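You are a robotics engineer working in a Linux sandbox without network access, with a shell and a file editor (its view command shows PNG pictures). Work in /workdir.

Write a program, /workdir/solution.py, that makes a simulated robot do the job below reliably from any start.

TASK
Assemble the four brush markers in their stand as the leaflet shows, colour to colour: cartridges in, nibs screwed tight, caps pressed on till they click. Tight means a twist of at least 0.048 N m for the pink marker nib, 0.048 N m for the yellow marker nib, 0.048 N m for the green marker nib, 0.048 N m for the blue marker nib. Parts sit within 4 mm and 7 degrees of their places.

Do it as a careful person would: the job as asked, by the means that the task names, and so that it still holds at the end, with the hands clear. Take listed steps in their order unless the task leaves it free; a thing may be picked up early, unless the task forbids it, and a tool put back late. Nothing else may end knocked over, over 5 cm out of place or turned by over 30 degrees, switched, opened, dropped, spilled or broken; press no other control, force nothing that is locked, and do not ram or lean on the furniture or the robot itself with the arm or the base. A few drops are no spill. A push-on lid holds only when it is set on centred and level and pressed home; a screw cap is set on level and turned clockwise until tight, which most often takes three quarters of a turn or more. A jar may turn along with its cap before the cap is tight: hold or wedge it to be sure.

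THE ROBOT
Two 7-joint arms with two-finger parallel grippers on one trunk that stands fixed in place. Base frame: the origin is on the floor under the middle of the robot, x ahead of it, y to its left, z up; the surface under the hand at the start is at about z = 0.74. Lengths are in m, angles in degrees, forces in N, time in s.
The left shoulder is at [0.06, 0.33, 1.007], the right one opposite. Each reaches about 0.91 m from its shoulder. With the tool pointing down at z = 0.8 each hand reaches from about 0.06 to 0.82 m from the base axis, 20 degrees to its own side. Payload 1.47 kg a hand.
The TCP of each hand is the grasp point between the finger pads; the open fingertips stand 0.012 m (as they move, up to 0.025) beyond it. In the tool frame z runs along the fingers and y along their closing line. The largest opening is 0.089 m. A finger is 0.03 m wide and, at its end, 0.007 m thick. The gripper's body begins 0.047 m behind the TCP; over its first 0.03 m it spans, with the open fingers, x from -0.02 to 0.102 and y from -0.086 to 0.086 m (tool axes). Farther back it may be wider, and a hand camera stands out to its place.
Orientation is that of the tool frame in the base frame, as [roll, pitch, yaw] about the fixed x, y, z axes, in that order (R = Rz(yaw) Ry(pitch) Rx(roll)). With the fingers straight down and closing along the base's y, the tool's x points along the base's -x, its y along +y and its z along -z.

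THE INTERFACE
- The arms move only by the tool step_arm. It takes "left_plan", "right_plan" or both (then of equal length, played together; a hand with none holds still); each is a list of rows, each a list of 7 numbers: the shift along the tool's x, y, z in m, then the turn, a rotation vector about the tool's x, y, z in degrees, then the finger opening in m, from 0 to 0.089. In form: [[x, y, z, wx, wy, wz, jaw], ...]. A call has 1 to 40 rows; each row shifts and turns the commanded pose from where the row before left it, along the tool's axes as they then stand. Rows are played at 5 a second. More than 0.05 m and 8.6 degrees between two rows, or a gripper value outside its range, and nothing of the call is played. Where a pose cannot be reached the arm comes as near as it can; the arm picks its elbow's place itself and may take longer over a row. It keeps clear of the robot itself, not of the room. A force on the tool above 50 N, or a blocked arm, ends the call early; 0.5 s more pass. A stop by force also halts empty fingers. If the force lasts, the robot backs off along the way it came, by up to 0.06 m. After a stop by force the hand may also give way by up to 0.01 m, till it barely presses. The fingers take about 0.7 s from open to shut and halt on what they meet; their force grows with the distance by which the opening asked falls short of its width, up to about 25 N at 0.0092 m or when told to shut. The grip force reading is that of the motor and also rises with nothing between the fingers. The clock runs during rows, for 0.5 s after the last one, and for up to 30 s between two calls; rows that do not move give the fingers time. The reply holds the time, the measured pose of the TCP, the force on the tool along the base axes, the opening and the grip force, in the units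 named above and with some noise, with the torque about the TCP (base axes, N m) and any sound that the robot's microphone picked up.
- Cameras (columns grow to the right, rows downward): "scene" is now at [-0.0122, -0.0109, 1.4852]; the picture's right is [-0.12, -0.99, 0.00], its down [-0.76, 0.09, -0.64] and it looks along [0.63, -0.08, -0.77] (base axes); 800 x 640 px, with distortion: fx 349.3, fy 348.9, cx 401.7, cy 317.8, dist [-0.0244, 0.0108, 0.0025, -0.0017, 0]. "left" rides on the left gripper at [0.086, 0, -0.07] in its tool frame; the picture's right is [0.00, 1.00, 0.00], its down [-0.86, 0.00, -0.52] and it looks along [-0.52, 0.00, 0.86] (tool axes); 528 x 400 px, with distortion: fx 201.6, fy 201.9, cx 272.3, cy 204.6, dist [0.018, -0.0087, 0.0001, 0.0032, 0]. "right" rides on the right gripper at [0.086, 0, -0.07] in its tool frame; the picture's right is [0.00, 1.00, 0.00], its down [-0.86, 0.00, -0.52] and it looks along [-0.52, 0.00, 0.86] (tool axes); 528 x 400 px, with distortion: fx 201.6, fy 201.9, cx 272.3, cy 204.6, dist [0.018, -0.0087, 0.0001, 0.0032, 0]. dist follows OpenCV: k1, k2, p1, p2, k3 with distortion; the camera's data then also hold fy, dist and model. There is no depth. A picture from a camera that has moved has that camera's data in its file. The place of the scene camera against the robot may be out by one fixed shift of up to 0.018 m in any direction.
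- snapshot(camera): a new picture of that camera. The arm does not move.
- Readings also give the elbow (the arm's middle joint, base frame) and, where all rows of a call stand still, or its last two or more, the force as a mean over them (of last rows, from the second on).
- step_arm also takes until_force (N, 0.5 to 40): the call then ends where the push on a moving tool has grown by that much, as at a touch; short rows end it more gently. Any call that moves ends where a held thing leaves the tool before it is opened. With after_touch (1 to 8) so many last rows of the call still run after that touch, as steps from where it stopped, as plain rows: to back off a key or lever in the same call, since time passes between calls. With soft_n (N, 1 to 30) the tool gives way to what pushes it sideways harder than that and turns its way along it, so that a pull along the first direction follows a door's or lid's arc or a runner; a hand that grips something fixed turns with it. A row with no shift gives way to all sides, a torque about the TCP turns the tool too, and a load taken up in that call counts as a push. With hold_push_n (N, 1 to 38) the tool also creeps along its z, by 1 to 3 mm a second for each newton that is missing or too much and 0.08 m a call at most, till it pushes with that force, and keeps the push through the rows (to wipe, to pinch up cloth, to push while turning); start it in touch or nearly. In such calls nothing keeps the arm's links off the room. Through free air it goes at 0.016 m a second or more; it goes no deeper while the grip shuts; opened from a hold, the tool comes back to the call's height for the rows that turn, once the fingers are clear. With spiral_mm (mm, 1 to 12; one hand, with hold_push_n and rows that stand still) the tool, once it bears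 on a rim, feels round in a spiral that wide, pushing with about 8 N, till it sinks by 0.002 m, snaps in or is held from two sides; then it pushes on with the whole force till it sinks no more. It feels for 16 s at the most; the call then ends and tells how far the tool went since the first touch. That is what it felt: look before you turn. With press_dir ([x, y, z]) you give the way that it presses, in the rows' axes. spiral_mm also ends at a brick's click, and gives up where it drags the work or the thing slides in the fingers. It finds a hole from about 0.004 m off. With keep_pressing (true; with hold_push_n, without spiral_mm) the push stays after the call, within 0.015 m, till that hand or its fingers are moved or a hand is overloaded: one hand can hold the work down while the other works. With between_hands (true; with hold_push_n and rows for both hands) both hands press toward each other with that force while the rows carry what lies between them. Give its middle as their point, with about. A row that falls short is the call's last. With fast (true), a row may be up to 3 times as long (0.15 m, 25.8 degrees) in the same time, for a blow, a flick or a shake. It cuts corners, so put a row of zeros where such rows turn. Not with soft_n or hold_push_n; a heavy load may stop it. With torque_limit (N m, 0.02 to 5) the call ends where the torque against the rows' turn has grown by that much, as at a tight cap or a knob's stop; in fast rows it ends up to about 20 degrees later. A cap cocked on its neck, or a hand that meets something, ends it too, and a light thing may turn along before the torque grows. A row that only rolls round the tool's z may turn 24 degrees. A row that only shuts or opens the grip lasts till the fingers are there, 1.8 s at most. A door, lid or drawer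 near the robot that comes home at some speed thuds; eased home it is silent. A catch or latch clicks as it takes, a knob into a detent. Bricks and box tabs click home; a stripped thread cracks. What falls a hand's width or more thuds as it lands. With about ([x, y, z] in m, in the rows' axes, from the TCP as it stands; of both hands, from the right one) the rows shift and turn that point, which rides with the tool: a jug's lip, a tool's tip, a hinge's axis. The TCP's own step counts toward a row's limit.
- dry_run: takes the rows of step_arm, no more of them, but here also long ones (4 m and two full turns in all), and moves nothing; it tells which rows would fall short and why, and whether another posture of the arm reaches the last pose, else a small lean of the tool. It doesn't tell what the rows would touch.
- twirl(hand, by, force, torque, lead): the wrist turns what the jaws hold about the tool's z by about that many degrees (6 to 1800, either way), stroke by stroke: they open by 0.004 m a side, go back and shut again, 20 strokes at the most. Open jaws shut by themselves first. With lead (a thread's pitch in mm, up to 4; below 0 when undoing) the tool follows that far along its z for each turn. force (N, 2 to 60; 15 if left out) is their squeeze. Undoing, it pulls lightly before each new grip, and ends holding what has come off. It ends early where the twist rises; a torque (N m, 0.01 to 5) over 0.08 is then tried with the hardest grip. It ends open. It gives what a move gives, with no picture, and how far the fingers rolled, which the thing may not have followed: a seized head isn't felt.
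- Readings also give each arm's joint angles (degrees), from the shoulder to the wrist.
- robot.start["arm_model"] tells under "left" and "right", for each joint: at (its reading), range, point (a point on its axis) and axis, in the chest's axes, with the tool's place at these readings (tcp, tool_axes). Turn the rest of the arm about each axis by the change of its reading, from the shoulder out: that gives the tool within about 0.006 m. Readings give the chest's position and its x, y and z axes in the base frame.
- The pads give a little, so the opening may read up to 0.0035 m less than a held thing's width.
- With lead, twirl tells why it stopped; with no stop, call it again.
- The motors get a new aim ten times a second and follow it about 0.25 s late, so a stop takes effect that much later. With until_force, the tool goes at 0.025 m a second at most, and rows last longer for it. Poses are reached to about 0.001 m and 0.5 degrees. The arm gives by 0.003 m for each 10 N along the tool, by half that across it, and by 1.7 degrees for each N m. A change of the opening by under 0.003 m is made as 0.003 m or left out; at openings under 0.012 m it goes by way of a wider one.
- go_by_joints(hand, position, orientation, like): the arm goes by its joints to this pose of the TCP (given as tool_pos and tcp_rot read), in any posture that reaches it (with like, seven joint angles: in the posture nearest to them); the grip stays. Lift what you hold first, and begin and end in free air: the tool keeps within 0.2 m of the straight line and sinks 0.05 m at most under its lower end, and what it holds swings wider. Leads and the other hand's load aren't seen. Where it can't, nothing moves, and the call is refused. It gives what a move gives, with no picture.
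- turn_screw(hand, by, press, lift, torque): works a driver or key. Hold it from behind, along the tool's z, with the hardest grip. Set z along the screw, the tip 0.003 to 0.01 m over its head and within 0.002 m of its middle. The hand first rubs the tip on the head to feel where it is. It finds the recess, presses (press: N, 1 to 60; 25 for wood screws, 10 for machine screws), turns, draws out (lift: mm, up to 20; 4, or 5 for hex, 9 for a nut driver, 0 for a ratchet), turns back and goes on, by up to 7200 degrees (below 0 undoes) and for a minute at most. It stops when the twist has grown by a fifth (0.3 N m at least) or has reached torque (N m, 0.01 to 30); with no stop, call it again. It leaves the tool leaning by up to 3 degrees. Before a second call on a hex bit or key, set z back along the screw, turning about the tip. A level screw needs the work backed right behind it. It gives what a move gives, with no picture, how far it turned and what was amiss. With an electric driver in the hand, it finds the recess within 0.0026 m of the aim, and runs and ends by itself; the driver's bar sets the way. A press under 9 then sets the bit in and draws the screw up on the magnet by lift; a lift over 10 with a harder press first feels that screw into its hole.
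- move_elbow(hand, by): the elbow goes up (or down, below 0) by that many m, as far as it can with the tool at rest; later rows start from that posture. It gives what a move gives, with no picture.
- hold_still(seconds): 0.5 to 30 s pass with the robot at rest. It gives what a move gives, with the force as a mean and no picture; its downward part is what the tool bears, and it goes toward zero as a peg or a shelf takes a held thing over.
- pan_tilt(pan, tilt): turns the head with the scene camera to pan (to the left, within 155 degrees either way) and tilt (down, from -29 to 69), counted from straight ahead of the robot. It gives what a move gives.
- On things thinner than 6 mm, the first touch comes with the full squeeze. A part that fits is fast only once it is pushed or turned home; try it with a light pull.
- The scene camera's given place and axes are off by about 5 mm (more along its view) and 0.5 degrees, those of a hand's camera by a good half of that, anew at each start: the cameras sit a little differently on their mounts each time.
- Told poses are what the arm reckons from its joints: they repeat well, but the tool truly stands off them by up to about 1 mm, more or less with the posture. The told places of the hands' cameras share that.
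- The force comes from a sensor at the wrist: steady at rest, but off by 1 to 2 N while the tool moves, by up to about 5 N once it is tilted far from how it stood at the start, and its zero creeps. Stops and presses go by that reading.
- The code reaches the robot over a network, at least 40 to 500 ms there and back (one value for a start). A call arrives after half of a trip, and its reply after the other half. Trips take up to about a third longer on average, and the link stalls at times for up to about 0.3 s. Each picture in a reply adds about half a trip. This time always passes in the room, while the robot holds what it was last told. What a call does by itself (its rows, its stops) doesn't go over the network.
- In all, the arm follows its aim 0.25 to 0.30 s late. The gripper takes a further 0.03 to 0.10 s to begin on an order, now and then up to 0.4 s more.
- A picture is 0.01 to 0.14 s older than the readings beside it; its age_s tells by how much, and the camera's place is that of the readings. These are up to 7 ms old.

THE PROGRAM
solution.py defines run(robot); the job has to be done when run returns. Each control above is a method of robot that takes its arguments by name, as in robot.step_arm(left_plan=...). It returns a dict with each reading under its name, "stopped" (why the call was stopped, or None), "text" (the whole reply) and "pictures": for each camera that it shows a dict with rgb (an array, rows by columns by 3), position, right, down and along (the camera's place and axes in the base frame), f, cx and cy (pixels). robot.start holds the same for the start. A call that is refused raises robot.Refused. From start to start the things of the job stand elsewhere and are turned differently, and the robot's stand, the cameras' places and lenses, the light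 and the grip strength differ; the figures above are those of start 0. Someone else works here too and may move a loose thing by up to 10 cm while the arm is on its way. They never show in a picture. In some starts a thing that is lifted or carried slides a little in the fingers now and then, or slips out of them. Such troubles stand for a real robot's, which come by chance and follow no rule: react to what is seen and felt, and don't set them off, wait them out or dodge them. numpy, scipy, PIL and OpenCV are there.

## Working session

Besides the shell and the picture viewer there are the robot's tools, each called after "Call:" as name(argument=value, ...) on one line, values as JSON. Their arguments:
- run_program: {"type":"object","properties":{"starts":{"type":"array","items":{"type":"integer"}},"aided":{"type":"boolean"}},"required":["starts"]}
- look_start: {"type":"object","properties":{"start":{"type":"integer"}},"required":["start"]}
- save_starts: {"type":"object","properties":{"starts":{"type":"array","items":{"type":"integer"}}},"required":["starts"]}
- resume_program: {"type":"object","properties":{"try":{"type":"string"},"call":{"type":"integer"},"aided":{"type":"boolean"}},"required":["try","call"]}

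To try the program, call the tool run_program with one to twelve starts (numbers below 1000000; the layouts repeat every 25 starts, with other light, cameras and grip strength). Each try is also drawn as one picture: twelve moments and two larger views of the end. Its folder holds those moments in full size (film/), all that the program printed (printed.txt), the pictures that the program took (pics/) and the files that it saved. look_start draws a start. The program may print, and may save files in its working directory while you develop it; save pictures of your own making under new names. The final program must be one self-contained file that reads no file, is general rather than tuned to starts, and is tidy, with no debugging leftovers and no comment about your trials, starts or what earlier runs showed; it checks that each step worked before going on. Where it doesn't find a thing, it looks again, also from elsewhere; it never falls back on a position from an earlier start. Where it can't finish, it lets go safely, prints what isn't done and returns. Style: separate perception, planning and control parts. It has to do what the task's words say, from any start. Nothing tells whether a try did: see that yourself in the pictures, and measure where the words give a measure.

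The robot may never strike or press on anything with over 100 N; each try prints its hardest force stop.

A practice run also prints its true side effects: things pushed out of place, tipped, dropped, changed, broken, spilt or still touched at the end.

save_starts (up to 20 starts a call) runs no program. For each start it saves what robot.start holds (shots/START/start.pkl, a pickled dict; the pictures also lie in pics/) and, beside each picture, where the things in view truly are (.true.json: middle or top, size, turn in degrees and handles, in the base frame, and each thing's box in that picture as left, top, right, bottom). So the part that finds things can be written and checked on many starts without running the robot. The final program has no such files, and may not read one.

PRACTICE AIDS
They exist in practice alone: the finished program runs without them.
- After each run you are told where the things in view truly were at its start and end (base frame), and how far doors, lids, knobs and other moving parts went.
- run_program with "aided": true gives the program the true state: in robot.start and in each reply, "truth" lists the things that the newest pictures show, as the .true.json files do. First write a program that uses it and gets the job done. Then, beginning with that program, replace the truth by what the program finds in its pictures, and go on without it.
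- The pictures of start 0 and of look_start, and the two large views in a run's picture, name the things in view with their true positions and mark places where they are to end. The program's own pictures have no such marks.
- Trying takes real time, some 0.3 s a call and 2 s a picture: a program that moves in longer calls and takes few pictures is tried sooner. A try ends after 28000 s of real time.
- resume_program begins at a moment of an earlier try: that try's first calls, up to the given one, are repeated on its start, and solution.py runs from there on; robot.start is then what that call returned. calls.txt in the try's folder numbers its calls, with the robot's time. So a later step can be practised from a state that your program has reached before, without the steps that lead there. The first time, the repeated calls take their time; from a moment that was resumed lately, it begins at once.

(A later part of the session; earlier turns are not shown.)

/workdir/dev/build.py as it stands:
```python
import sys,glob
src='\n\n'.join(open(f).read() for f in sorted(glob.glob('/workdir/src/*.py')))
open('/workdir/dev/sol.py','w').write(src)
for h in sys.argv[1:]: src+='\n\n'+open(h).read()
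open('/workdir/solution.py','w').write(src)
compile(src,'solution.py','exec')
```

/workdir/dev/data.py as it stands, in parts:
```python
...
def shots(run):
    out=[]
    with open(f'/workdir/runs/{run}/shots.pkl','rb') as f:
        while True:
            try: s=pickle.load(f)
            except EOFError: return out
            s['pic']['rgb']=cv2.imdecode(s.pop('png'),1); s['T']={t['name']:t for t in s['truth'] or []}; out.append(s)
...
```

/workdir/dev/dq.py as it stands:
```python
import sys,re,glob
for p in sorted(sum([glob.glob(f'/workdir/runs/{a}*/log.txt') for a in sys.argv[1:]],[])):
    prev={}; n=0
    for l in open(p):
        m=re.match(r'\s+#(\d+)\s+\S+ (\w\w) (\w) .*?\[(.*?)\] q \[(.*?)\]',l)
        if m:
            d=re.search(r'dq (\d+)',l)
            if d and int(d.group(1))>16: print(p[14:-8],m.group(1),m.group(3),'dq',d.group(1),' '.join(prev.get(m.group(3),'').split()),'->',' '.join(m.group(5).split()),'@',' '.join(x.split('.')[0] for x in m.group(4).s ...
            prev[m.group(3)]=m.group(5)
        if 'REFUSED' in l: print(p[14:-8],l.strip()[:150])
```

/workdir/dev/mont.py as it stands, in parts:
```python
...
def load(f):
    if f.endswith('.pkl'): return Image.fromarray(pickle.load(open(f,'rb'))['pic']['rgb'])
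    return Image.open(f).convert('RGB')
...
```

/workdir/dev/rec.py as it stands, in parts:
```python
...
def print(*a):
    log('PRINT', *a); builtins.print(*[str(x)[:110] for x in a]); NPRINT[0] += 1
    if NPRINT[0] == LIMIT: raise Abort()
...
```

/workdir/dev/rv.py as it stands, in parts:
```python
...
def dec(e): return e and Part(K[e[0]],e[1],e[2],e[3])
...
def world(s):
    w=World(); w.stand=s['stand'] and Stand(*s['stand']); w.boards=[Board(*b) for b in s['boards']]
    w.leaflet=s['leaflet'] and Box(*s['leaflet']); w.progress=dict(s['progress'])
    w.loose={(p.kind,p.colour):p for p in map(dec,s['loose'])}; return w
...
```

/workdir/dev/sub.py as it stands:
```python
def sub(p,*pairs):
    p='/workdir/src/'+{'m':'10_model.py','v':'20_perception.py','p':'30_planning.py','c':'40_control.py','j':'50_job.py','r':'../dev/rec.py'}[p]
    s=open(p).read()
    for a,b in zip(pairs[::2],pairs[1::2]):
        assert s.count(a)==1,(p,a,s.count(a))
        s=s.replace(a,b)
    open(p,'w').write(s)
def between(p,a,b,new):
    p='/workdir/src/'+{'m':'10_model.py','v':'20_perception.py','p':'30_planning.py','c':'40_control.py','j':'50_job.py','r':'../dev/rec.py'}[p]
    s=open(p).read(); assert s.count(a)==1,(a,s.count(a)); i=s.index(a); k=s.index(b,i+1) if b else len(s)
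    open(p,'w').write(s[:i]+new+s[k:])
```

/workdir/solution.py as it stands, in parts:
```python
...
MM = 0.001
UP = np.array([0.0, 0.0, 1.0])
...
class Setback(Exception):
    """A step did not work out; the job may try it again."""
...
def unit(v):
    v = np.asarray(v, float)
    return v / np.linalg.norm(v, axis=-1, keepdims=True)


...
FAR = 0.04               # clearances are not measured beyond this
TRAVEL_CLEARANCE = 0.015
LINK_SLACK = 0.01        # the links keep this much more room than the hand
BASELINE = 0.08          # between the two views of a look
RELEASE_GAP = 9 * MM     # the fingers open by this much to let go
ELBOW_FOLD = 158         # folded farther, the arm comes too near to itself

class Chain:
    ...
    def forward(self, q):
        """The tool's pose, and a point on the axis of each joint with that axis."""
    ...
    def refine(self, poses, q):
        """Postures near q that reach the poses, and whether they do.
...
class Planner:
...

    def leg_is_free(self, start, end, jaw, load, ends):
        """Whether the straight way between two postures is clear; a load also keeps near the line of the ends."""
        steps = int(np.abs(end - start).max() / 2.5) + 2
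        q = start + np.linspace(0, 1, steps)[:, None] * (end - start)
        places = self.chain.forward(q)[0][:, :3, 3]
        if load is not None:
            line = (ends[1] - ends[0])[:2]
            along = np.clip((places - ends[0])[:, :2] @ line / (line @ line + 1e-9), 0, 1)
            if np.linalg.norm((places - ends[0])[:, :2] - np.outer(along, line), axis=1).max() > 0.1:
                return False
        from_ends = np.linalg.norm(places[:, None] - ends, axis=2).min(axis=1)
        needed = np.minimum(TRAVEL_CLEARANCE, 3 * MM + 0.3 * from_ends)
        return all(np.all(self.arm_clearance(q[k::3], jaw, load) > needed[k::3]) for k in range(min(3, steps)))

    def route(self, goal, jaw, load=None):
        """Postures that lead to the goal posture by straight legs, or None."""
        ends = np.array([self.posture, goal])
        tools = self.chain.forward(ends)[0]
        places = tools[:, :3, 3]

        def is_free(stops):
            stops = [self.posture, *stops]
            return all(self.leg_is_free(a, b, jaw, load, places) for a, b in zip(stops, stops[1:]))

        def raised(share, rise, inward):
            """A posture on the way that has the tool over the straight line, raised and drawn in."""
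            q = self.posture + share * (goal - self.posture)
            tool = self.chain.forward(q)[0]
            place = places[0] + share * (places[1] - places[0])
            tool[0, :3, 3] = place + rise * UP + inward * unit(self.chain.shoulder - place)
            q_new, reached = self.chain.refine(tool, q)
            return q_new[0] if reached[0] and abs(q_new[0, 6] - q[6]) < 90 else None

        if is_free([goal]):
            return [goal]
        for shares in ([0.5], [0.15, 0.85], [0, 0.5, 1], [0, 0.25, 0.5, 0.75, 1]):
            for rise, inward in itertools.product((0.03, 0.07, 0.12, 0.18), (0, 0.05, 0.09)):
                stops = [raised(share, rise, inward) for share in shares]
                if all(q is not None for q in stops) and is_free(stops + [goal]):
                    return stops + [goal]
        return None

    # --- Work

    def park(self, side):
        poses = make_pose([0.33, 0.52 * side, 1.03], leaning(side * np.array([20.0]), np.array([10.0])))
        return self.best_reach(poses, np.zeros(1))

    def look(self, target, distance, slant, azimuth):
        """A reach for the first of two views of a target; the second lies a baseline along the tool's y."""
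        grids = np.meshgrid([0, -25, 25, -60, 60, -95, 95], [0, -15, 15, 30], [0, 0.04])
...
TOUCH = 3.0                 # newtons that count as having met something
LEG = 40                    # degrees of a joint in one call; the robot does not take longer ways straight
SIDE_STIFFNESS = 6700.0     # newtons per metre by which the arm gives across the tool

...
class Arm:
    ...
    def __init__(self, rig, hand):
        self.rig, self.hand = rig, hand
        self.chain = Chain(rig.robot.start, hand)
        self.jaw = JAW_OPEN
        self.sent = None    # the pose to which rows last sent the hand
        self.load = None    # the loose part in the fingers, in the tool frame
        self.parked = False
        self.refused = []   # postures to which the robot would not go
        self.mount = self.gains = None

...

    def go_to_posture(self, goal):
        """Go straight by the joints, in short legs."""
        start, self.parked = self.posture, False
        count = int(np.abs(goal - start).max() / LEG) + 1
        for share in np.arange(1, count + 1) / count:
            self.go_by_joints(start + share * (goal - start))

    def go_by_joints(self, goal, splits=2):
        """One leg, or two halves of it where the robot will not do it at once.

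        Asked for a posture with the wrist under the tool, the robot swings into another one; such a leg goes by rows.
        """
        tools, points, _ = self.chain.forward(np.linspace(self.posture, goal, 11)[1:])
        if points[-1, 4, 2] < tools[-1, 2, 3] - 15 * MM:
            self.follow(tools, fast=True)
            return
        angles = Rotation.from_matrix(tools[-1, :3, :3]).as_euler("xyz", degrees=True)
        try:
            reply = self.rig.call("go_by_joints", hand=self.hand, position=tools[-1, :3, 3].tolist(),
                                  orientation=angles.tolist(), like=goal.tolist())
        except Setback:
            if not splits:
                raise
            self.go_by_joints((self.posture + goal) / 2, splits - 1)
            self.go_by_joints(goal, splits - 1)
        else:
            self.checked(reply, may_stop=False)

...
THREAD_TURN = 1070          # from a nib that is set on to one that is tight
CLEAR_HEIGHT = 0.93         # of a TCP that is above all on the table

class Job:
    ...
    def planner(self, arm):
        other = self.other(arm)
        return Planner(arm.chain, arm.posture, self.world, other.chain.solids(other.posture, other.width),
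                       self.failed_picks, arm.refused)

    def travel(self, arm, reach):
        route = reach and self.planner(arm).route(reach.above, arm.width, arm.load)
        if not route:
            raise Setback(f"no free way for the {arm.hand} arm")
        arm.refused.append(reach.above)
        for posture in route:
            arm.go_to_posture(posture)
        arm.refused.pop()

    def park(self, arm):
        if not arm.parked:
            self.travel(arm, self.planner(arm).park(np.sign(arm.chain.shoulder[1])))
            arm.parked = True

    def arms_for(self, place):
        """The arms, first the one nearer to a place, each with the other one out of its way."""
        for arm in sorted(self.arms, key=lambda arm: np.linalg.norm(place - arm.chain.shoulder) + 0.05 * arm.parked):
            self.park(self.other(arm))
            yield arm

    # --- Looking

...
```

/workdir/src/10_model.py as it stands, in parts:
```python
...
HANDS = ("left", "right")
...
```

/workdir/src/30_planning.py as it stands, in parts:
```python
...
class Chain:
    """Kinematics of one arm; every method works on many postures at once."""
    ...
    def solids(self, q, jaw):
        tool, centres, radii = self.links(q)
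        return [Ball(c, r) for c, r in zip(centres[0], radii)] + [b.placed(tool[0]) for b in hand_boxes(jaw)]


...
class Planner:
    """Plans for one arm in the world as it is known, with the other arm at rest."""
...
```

```bash
cd /workdir && python3 dev/dq.py 024 2>&1 | tail -20 | cut -c1-220; echo ---; grep -n "= measure_stand\|^> add_part\|^> tighten\|= measure_aim" runs/024_start116/log.txt | cut -c1-120 | awk 'NR>0' | grep -v add_part | head -60
```

```text
024_start100 483 r dq 18 -4 -1 -1 139 39 31 26 -> -6 0 -2 138 10 45 62 @ 463 -363 847
024_start100 REFUSED go_by_joints go_by_joints was refused: it found no way there; nothing moved
024_start100 REFUSED go_by_joints go_by_joints was refused: it found no way there; nothing moved
024_start100 REFUSED go_by_joints go_by_joints was refused: it found no way there; nothing moved
024_start105 REFUSED go_by_joints go_by_joints was refused: it found no way there; nothing moved
024_start105 977 r dq 18 -7 3 15 136 79 -34 61 -> -4 1 18 138 118 -32 61 @ 471 -409 903
024_start105 978 r dq 23 -4 1 18 138 118 -32 61 -> -2 -1 20 140 159 -30 57 @ 382 -295 848
024_start113 380 r dq 17 20 6 -27 131 -73 -2 72 -> 22 -1 -21 138 -34 20 74 @ 567 -326 906
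024_start113 460 r dq 17 -7 -7 13 146 -132 0 124 -> -25 0 7 139 -155 -28 122 @ 398 -358 843
024_start116 REFUSED go_by_joints go_by_joints was refused: it found no way there; nothing moved
024_start119 REFUSED go_by_joints go_by_joints was refused: it found no way there; nothing moved
024_start119 959 r dq 17 35 7 -32 131 -74 -4 101 -> 36 0 -26 137 -36 16 112 @ 571 -236 911
024_start122 REFUSED go_by_joints go_by_joints was refused: it found no way there; nothing moved
024_start122 REFUSED go_by_joints go_by_joints was refused: it found no way there; nothing moved
---
21:= measure_stand <stand [ 547.14 -114.23  778.  ] -89.5 [0.547, -0.114, 0.759]> 0.0s
32:= measure_stand <stand [ 546.42 -113.92  777.98] -89.6 [0.547, -0.114, 0.759]> 0.0s
72:= measure_stand <stand [ 546.57 -114.09  777.98] -89.6 [0.547, -0.114, 0.759]> 0.0s
73:= measure_aim [554.  -18.1 777.8] 0.0s
122:= measure_stand <stand [ 546.78 -114.06  777.98] -89.9 [0.547, -0.114, 0.759]> 0.0s
123:= measure_aim [554.5 -82.1 777.9] 0.0s
176:= measure_stand <stand [ 546.83 -114.2   777.98] -89.7 [0.547, -0.114, 0.759]> 0.0s
177:= measure_aim [ 554.9 -146.3  777.9] 0.0s
226:= measure_stand <stand [ 546.98 -114.17  777.98] -89.7 [0.547, -0.114, 0.759]> 0.0s
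227:= measure_aim [ 555.4 -210.2  777.9] 0.0s
249:= measure_stand <stand [ 548.   -115.    777.98] -89.4 [0.547, -0.114, 0.759]> 0.0s
298:= measure_aim [553.7 -18.2 835. ] 0.0s
348:= measure_aim [554.5 -82.2 834.9] 0.0s
397:= measure_aim [ 554.8 -146.1  835. ] 0.0s
450:= measure_aim [ 555.2 -210.   835.1] 0.0s
470:= measure_stand <stand [ 548.05 -114.81  777.99] -89.4 [0.547, -0.114, 0.759]> 0.0s
517:= measure_aim [554.7 -19.1 837.9] 0.0s
571:= measure_aim [553.7 -82.2 837.8] 0.0s
626:= measure_aim [ 555.5 -147.4  837.9] 0.0s
679:= measure_aim [ 555.8 -211.8  837.9] 0.0s
704:= measure_stand <stand [ 547.84 -114.94  777.99] -89.4 [0.547, -0.114, 0.759]> 0.0s
709:> tighten  pink
806:> tighten  yellow
895:> tighten  green
983:> tighten  blue
1073:= measure_stand <stand [ 547.75 -115.3   778.  ] -89.4 [0.547, -0.114, 0.759]> 0.0s
1122:= measure_aim [554.4 -18.7 862.2] 0.0s
1177:= measure_aim [554.8 -82.5 862. ] 0.0s
1230:= measure_aim [ 555.5 -145.8  862.1] 0.0s
1288:= measure_aim [ 556.1 -209.9  862.1] 0.0s
1312:= measure_stand <stand [ 542.44 -115.29  778.  ] -89.7 [0.542, -0.114, 0.759]> 0.0s
1328:= measure_stand <stand [ 542.5 -115.1  778. ] -89.7 [0.542, -0.114, 0.759]> 0.0s
```

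View /workdir/runs/024_start116/film.png

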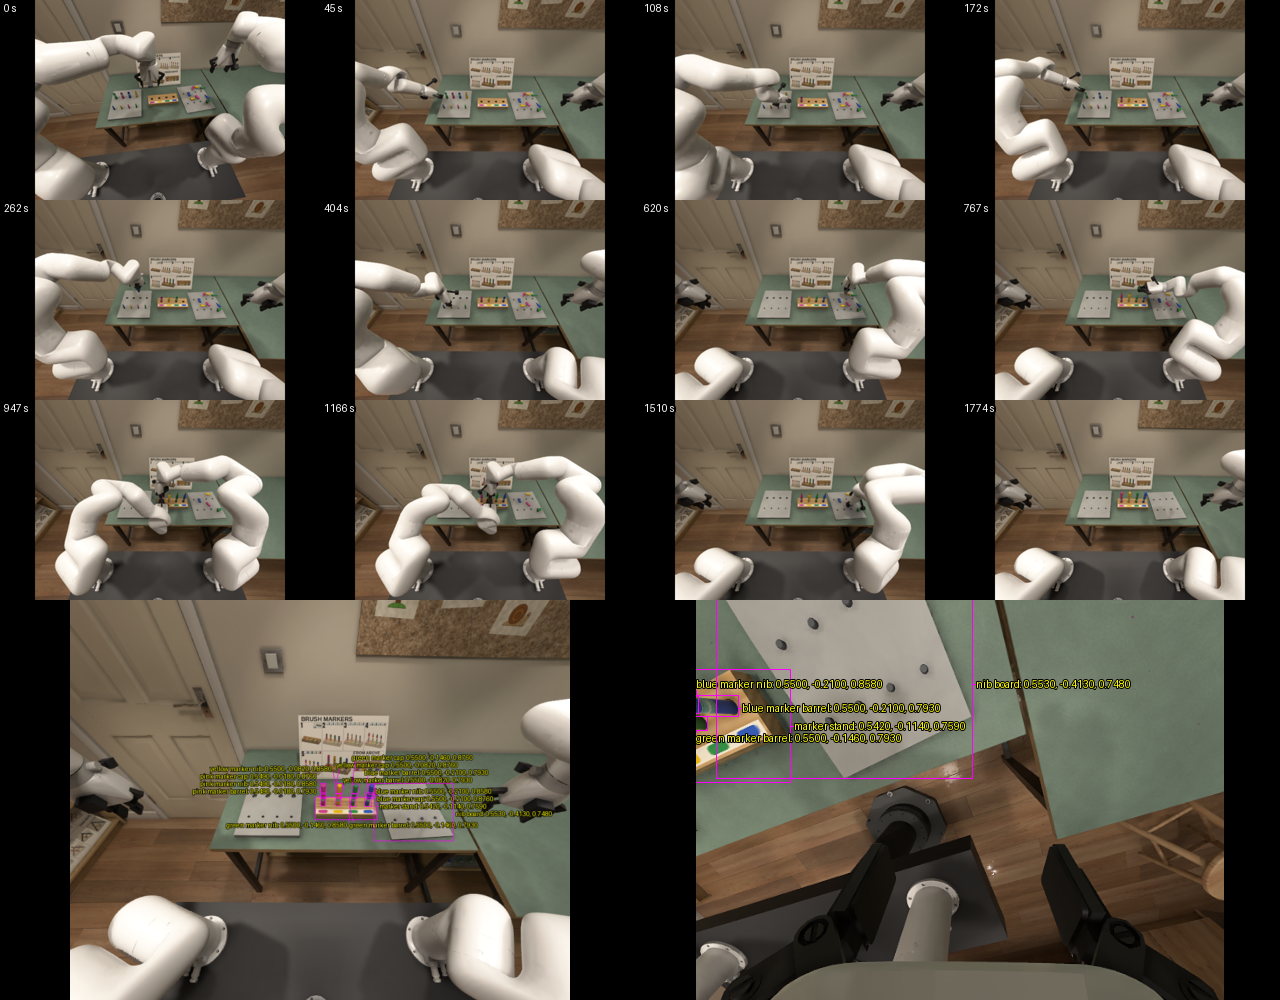

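```bash
cd /workdir && sed -n 1278,1312p runs/024_start116/log.txt | cut -c1-190; grep -n "= fetching" runs/024_start116/log.txt | tail -1; echo; grep -n -B3 -A4 "REFUSED" runs/024_start100/log.txt | cut -c1-170 | head -24
```

```text
   REFUSED go_by_joints go_by_joints was refused: it found no way there; nothing moved
  #1076 1714.4 go r n0 [ 604.1 -279.9 1031.2] q [ -5  -7   1 144 -33 -18  64] F [-0.7, -0.6, 1.0] T [0.02, 0.1, 0.08] w 0.0196 dq 6  
  #1077 1715.9 go r n0 [ 620.1 -251.2 1015.3] q [-16   6   7 137 -54 -35  54] F [-0.6, -0.8, 1.2] T [-0.01, 0.12, 0.07] w 0.0196 dq 1  
  #1078 1717.6 go r n0 [ 547.6 -227.   960.7] q [-26  30   7 124 -90 -68  28] F [-0.3, -0.6, 1.2] T [-0.1, 0.07, 0.01] w 0.0196 dq 0  
  #1079 1719.2 st r n4 [ 445.1 -267.   960.7] q [-33  20   2 143 -97 -75  18] F [0.0, -0.2, 1.1] T [-0.12, 0.09, 0.01] w 0.0196   
  #1080 1720.4 st r n2 [ 445.3 -267.   960.5] q [-33  20   2 143 -97 -75  18] F [-0.2, -0.1, 1.0] T [-0.12, 0.09, -0.02] w 0.0196   
   shot 103 right take_aim
  #1082 1722.6 st r n5 [ 563.8 -336.3  959.8] q [ -32   38    1  107 -100  -77   36] F [-0.4, 0.2, 1.0] T [-0.13, 0.06, -0.08] w 0.0196   
  #1083 1723.8 st r n2 [ 563.3 -336.2  959.9] q [ -32   38    1  107 -100  -77   36] F [-0.5, -0.2, 0.9] T [-0.11, 0.06, -0.04] w 0.0196   
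   shot 104 right take_aim
= measure_aim [ 556.1 -209.9  862.1] 0.0s
  #1085 1726.0 st r n4 [ 546.6 -225.7  960.8] q [-25  30   7 124 -89 -68  28] F [-0.5, -0.9, 0.7] T [-0.06, 0.03, 0.01] w 0.0196   
  #1086 1727.8 st r n5f [ 546.4 -226.3  936. ] q [-25  34   7 124 -88 -68  23] F [-0.8, -0.7, 1.0] T [-0.09, 0.05, -0.05] w 0.0196   
  #1087 1729.2 st r n2f [ 546.9 -226.4  930.1] q [-25  34   7 124 -88 -68  22] F [-0.7, -0.3, 1.3] T [-0.15, 0.08, -0.06] w 0.0196   
  #1088 1730.9 st r n5f [ 546.8 -224.8  908.7] q [-25  38   7 124 -87 -68  19] F [-0.5, -0.5, 1.1] T [-0.12, 0.08, -0.02] w 0.0196   
  #1089 1732.0 st r n1f [ 547.  -226.1  905.7] q [-25  38   7 124 -87 -68  18] F [-0.7, -0.3, 1.0] T [-0.1, 0.06, -0.05] w 0.0196   
  #1090 1733.6 st r n4f [ 547.1 -225.9  894.4] q [-25  40   7 124 -86 -68  17] F [-0.8, 0.2, 0.4] T [0.02, 0.07, -0.03] w 0.0196  stopped in row 4 (right hand): TOUCH;e row's  heard: snap
  #1091 1735.0 st r n4f [ 547.  -225.8  893.9] q [-25  40   7 124 -86 -68  16] F [-1.0, 0.9, 2.1] T [0.04, 0.09, -0.06] w 0.0196  stopped in row 3 (right hand): TOUCH;e row's  
> press  right blue 3 [10, 14]
  #1092 1736.2 st r n1 [ 546.9 -226.9  894.1] q [-25  40   7 124 -86 -68  17] F [-0.9, -0.5, 1.2] T [-0.11, 0.07, -0.06] w 0.0285   
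  #1093 1737.6 st r n3 [ 547.2 -226.1  959.2] q [-26  30   7 124 -89 -68  27] F [-0.4, -0.4, 0.8] T [-0.07, 0.06, -0.03] w 0.0285   
> inspect 
  #1094 1739.2 st r n1 [ 547.5 -225.8  960. ] q [-26  30   7 124 -89 -68  27] F [-0.5, -0.4, 0.9] T [-0.08, 0.06, -0.04] w 0.0888   
  #1095 1742.1 st r n10 [ 531.9 -196.9  974.1] q [-24  26  13 144 -61 -74   3] F [-0.6, -0.2, 0.8] T [-0.08, 0.09, -0.04] w 0.0888   
  #1096 1744.9 st r n10 [ 601.5 -150.9  973.8] q [-12  31  21 140 -25 -72  -6] F [-0.5, -0.3, 0.9] T [-0.06, 0.13, 0.02] w 0.0888   
  #1097 1747.6 st r n10 [ 614.8 -106.2  960. ] q [  4  36  26 135  12 -75 -16] F [-0.4, -0.1, 1.0] T [-0.03, 0.16, 0.02] w 0.0888   
  #1098 1750.4 st r n10 [568.5 -73.1 935.3] q [ 18  42  32 128  42 -84 -21] F [-0.2, -0.5, 1.2] T [0.0, 0.17, 0.08] w 0.0888   
  #1099 1752.4 go r n0 [462.3 -56.  899.9] q [ 67  39  -1 126  84 -74 -10] F [-0.4, -0.6, 0.9] T [0.07, 0.13, 0.12] w 0.0888 dq 1  
  #1100 1753.8 go r n0 [448.  -26.5 853.6] q [ 73  47  -6 106 108 -65 -31] F [-0.2, -0.5, 1.1] T [0.09, 0.12, 0.08] w 0.0888 dq 2  
  #1101 1755.0 st r n2 [447.8 -26.4 853.7] q [ 73  47  -6 106 108 -65 -31] F [-0.3, -0.4, 1.2] T [0.09, 0.12, 0.07] w 0.0888   
   shot 105 right inspect
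  #1103 1756.9 st r n3 [415.3 -98.8 854.2] q [ 76  38  -7 128 104 -62 -17] F [0.2, -0.4, 0.9] T [0.07, 0.15, 0.05] w 0.0888   
  #1104 1758.1 st r n2 [415.  -98.7 854.1] q [ 76  38  -7 128 104 -62 -17] F [0.0, 0.1, 0.8] T [0.03, 0.11, 0.02] w 0.0888   
   shot 106 right inspect
= measure_stand <stand [ 542.44 -115.29  778.  ] -89.7 [0.542, -0.114, 0.759]> 0.0s
1256:= fetching <reach cost 2.8 tilt 15 xaz -170 jaw 34 q [ 24  22 -26 131  41  18 133] th 74 contact 22 foot [-35.   0.  29.]> 2.0s

1200-  #1002 1764.2 st r n1 [ 329.7 -519.5 1029.8] q [-54 -39  13 142  13  68 -27] F [1.0, -0.5, 1.1] T [0.11, 0.2, 0.01] w 0.0888   
1201-  #1003 1766.8 go r n0 [ 445.4 -359.4 1107.1] q [-53 -53  44 134  16  60  10] F [1.1, -0.7, 1.0] T [0.18, 0.2, -0.02] w 0.0888 dq 1  
1202-  #1004 1768.7 go r n0 [ 481.3 -133.1 1055. ] q [-49 -66  73 128  17  51  48] F [1.0, -0.6, 1.1] T [0.17, 0.21, -0.02] w 0.0888 dq 1  
1203:   REFUSED go_by_joints go_by_joints was refused: it found no way there; nothing moved
1204-  #1006 1771.4 go r n0 [466.8 -38.2 970.4] q [-48 -73  88 124  17  47  67] F [1.1, -0.7, 1.0] T [0.15, 0.19, 0.01] w 0.0888 dq 0  
1205:   REFUSED go_by_joints go_by_joints was refused: it found no way there; nothing moved
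1206:   REFUSED go_by_joints go_by_joints was refused: it found no way there; nothing moved
1207-PRINT Setback at 'cap set on', blue: go_by_joints was refused: it found no way there; nothing moved.
1208-> withdraw 
1209-  #1009 1774.0 go r n0 [ 480.4 -208.5 1092.3] q [-50 -61  63 130  16  53  36] F [1.1, -0.8, 1.0] T [0.18, 0.21, -0.02] w 0.0888 dq 0  
1210-  #1010 1775.7 go r n0 [ 430.2 -394.9 1102.7] q [-52 -50  38 136  14  60   4] F [1.4, -0.9, 1.1] T [0.21, 0.24, -0.02] w 0.0888 dq 0  
```

```bash
cd /workdir && cp solution.py dev/good_024.py && cp -r src dev/src_024 && cd dev && cat > e7.py <<'EOF'
from sub import sub, between
sub('p', '''TRAVEL_CLEARANCE = 0.015
''', '''AMPLE_CLEARANCE = 0.035  # routes keep this much room where they can
TRAVEL_CLEARANCE = 0.015
''',
'''ELBOW_FOLD = 158 ''', '''LEG = 40                 # degrees of a joint in one move; the robot does not take longer ways straight
ELBOW_FOLD = 158 ''',
'''    def leg_is_free(self, start, end, jaw, load, ends):
        """Whether the straight way between two postures is clear; a load also keeps near the line of the ends."""
''', '''    def way_is_free(self, start, end, jaw, load, ends, room):
        """Whether the straight way between two postures leaves so much room, or less near the ends of the route.

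        A load also has to keep near the line between those ends.
        """
''',
'''        needed = np.minimum(TRAVEL_CLEARANCE, 3 * MM + 0.3 * from_ends)''', '''        needed = np.minimum(room, 3 * MM + 0.3 * from_ends)''')
between('p', '    def route(self, goal, jaw, load=None):', '    # --- Work', '''    def route(self, goal, jaw, load=None):
        """Postures that lead to the goal posture by short straight legs, or None."""
        places = self.chain.forward([self.posture, goal])[0][:, :3, 3]

        @functools.cache
        def raised(share, rise, inward):
            """A posture on the way that has the tool over the straight line, raised and drawn in."""
            q = self.posture + share * (goal - self.posture)
            tool = self.chain.forward(q)[0]
            place = places[0] + share * (places[1] - places[0])
            tool[0, :3, 3] = place + rise * UP + inward * unit(self.chain.shoulder - place)
            q_new, reached = self.chain.refine(tool, q)
            return q_new[0] if reached[0] and abs(q_new[0, 6] - q[6]) < 90 else None

        detours = itertools.product(([0.5], [0.15, 0.85], [0, 0.5, 1], [0, 0.25, 0.5, 0.75, 1]),
                                    (0.03, 0.07, 0.12, 0.18), (0, 0.05, 0.09))
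        for room, (shares, *lift) in itertools.product((AMPLE_CLEARANCE, TRAVEL_CLEARANCE), [([],), *detours]):
            stops = [raised(share, *lift) for share in shares]
            ways = list(itertools.pairwise([self.posture, *stops, goal]))
            if all(q is not None for q in stops) and all(self.way_is_free(*w, jaw, load, places, room) for w in ways):
                return [q for a, b in ways for q in np.linspace(a, b, int(np.abs(b - a).max() / LEG) + 2)[1:]]
        return None

''')
between('c', '    def go_to_posture(self, goal):', '    def go_by_joints(', '')
sub('c', '''LEG = 40                    # degrees of a joint in one call; the robot does not take longer ways straight
''', '',
'''        """One leg, or two halves of it where the robot will not do it at once.
''', '''        """One leg of a route, or two halves of it where the robot will not do it at once.
''')
between('j', '    def travel(self, arm, reach):', '    def park(self, arm):', '''    def travel(self, arm, reach):
        """Go to the posture above a reach. Where the robot strays from the route, the rest is planned anew."""
        if reach is None:
            raise Setback(f"the {arm.hand} arm cannot get there")
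        arm.parked = False
        arm.refused.append(reach.above)
        for _ in range(12):
            route = self.planner(arm).route(reach.above, arm.width, arm.load)
            while route:
                posture = route.pop(0)
                arm.go_by_joints(posture)
                if not route:
                    arm.refused.pop()
                    return
                if np.abs(arm.posture - posture).max() > STRAY:
                    break
            else:
                break
        raise Setback(f"no free way for the {arm.hand} arm")

''')
sub('j', '''CLEAR_HEIGHT = 0.93 ''', '''STRAY = 12                  # degrees by which a joint may be off its route
CLEAR_HEIGHT = 0.93 ''')
sub('c', '''        self.refused = []   # postures to which the robot would not go''', '''        self.refused = []   # postures to which the arm did not get''')
EOF
python3 e7.py && cd .. && python3 dev/build.py dev/rec.py && python3 --version && awk 'length>120 {print FILENAME":"FNR": "length}' src/*.py; cat dev/dq.py
```

```text
Python 3.13.15
import sys,re,glob
for p in sorted(sum([glob.glob(f'/workdir/runs/{a}*/log.txt') for a in sys.argv[1:]],[])):
    prev={}; n=0
    for l in open(p):
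        m=re.match(r'\s+#(\d+)\s+\S+ (\w\w) (\w) .*?\[(.*?)\] q \[(.*?)\]',l)
        if m:
            d=re.search(r'dq (\d+)',l)
            if d and int(d.group(1))>16: print(p[14:-8],m.group(1),m.group(3),'dq',d.group(1),' '.join(prev.get(m.group(3),'').split()),'->',' '.join(m.group(5).split()),'@',' '.join(x.split('.')[0] for x in m.group(4).split()))
            prev[m.group(3)]=m.group(5)
        if 'REFUSED' in l: print(p[14:-8],l.strip()[:150])
```

```bash
cd /workdir/dev && cat > e8.py <<'EOF'
from sub import sub, between
between('j', '    def travel(self, arm, reach):', '    def park(self, arm):', '''    def travel(self, arm, reach):
        """Go to the posture above a reach. Where the robot strays from the route, the rest is planned anew."""
        if reach is None:
            raise Setback(f"the {arm.hand} arm cannot get there")
        arm.refused.append(reach.above)
        for _ in range(12):
            route = self.planner(arm).route(reach.above, arm.width, arm.load)
            if route is None:
                break
            if arm.go_along(route):
                arm.refused.pop()
                return
        raise Setback(f"no free way for the {arm.hand} arm")

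''')
sub('j', '''STRAY = 12                  # degrees by which a joint may be off its route
''', '')
sub('c', '''SIDE_STIFFNESS = ''', '''STRAY = 12                  # degrees by which a joint may be off its route
SIDE_STIFFNESS = ''',
'''    def go_by_joints(self, goal, splits=2):''', '''    def go_along(self, route):
        """Go through postures, unless the robot strays from one on the way; tells whether it came to the end."""
        self.parked = False
        for posture in route[:-1]:
            self.go_by_joints(posture)
            if np.abs(self.posture - posture).max() > STRAY:
                return False
        self.go_by_joints(route[-1])
        return True

    def go_by_joints(self, goal, splits=2):''')
EOF
python3 e8.py && cd .. && python3 dev/build.py dev/rec.py && cd dev && cat > t_route.py <<'EOF'
from rv import *
import time,sys
run='024_start116'
S=shots(run); st=pickle.load(open(f'../runs/{run}/start.pkl','rb'))
ch={h:Chain(st,h) for h in HANDS}
prev={}
tot=[]
for i,s in enumerate(S):
    if s['cam']=='scene' or not s['stand']: continue
    h=s['cam']; q=np.array(s['state'][h+'_joint angles'])
    if h in prev and np.abs(prev[h][0]-q).max()>40 and prev[h][1]==i-1:
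        o='left' if h=='right' else 'right'
        P=Planner(ch[h],prev[h][0],world(s),ch[o].solids(np.array(s['state'][o+'_joint angles']),.089))
        t=time.process_time(); r=P.route(q,s['state'][h+'_width'],dec(s['load'])); t=time.process_time()-t
        if r is None: print(i,s['tag'],'none %.1f'%t); prev[h]=(q,i); continue
        qq=np.vstack([np.linspace(a,b,8) for a,b in zip([prev[h][0]]+r,r)])
        tot.append((len(r),int(np.abs(prev[h][0]-q).max()/40)+1,t,ch[h].forward(qq)[0][:,2,3].max()))
        if i>=104: print(i,s['tag'],(ch[h].forward(r)[0][:,:3,3]*1000).round().tolist())
    prev[h]=(q,i)
tot=np.array(tot); print(len(tot),tot.mean(0),tot.max(0))
EOF
python3 t_route.py
```

```text
105 inspect [[509.0, -310.0, 972.0], [457.0, -297.0, 986.0], [535.0, -241.0, 990.0], [568.0, -184.0, 987.0], [552.0, -139.0, 974.0], [491.0, -114.0, 951.0], [392.0, -119.0, 924.0], [421.0, -81.0, 889.0], [447.0, -26.0, 854.0]]
52 [4.19 3.37 0.03 0.94] [9.   6.   0.16 1.08]
```

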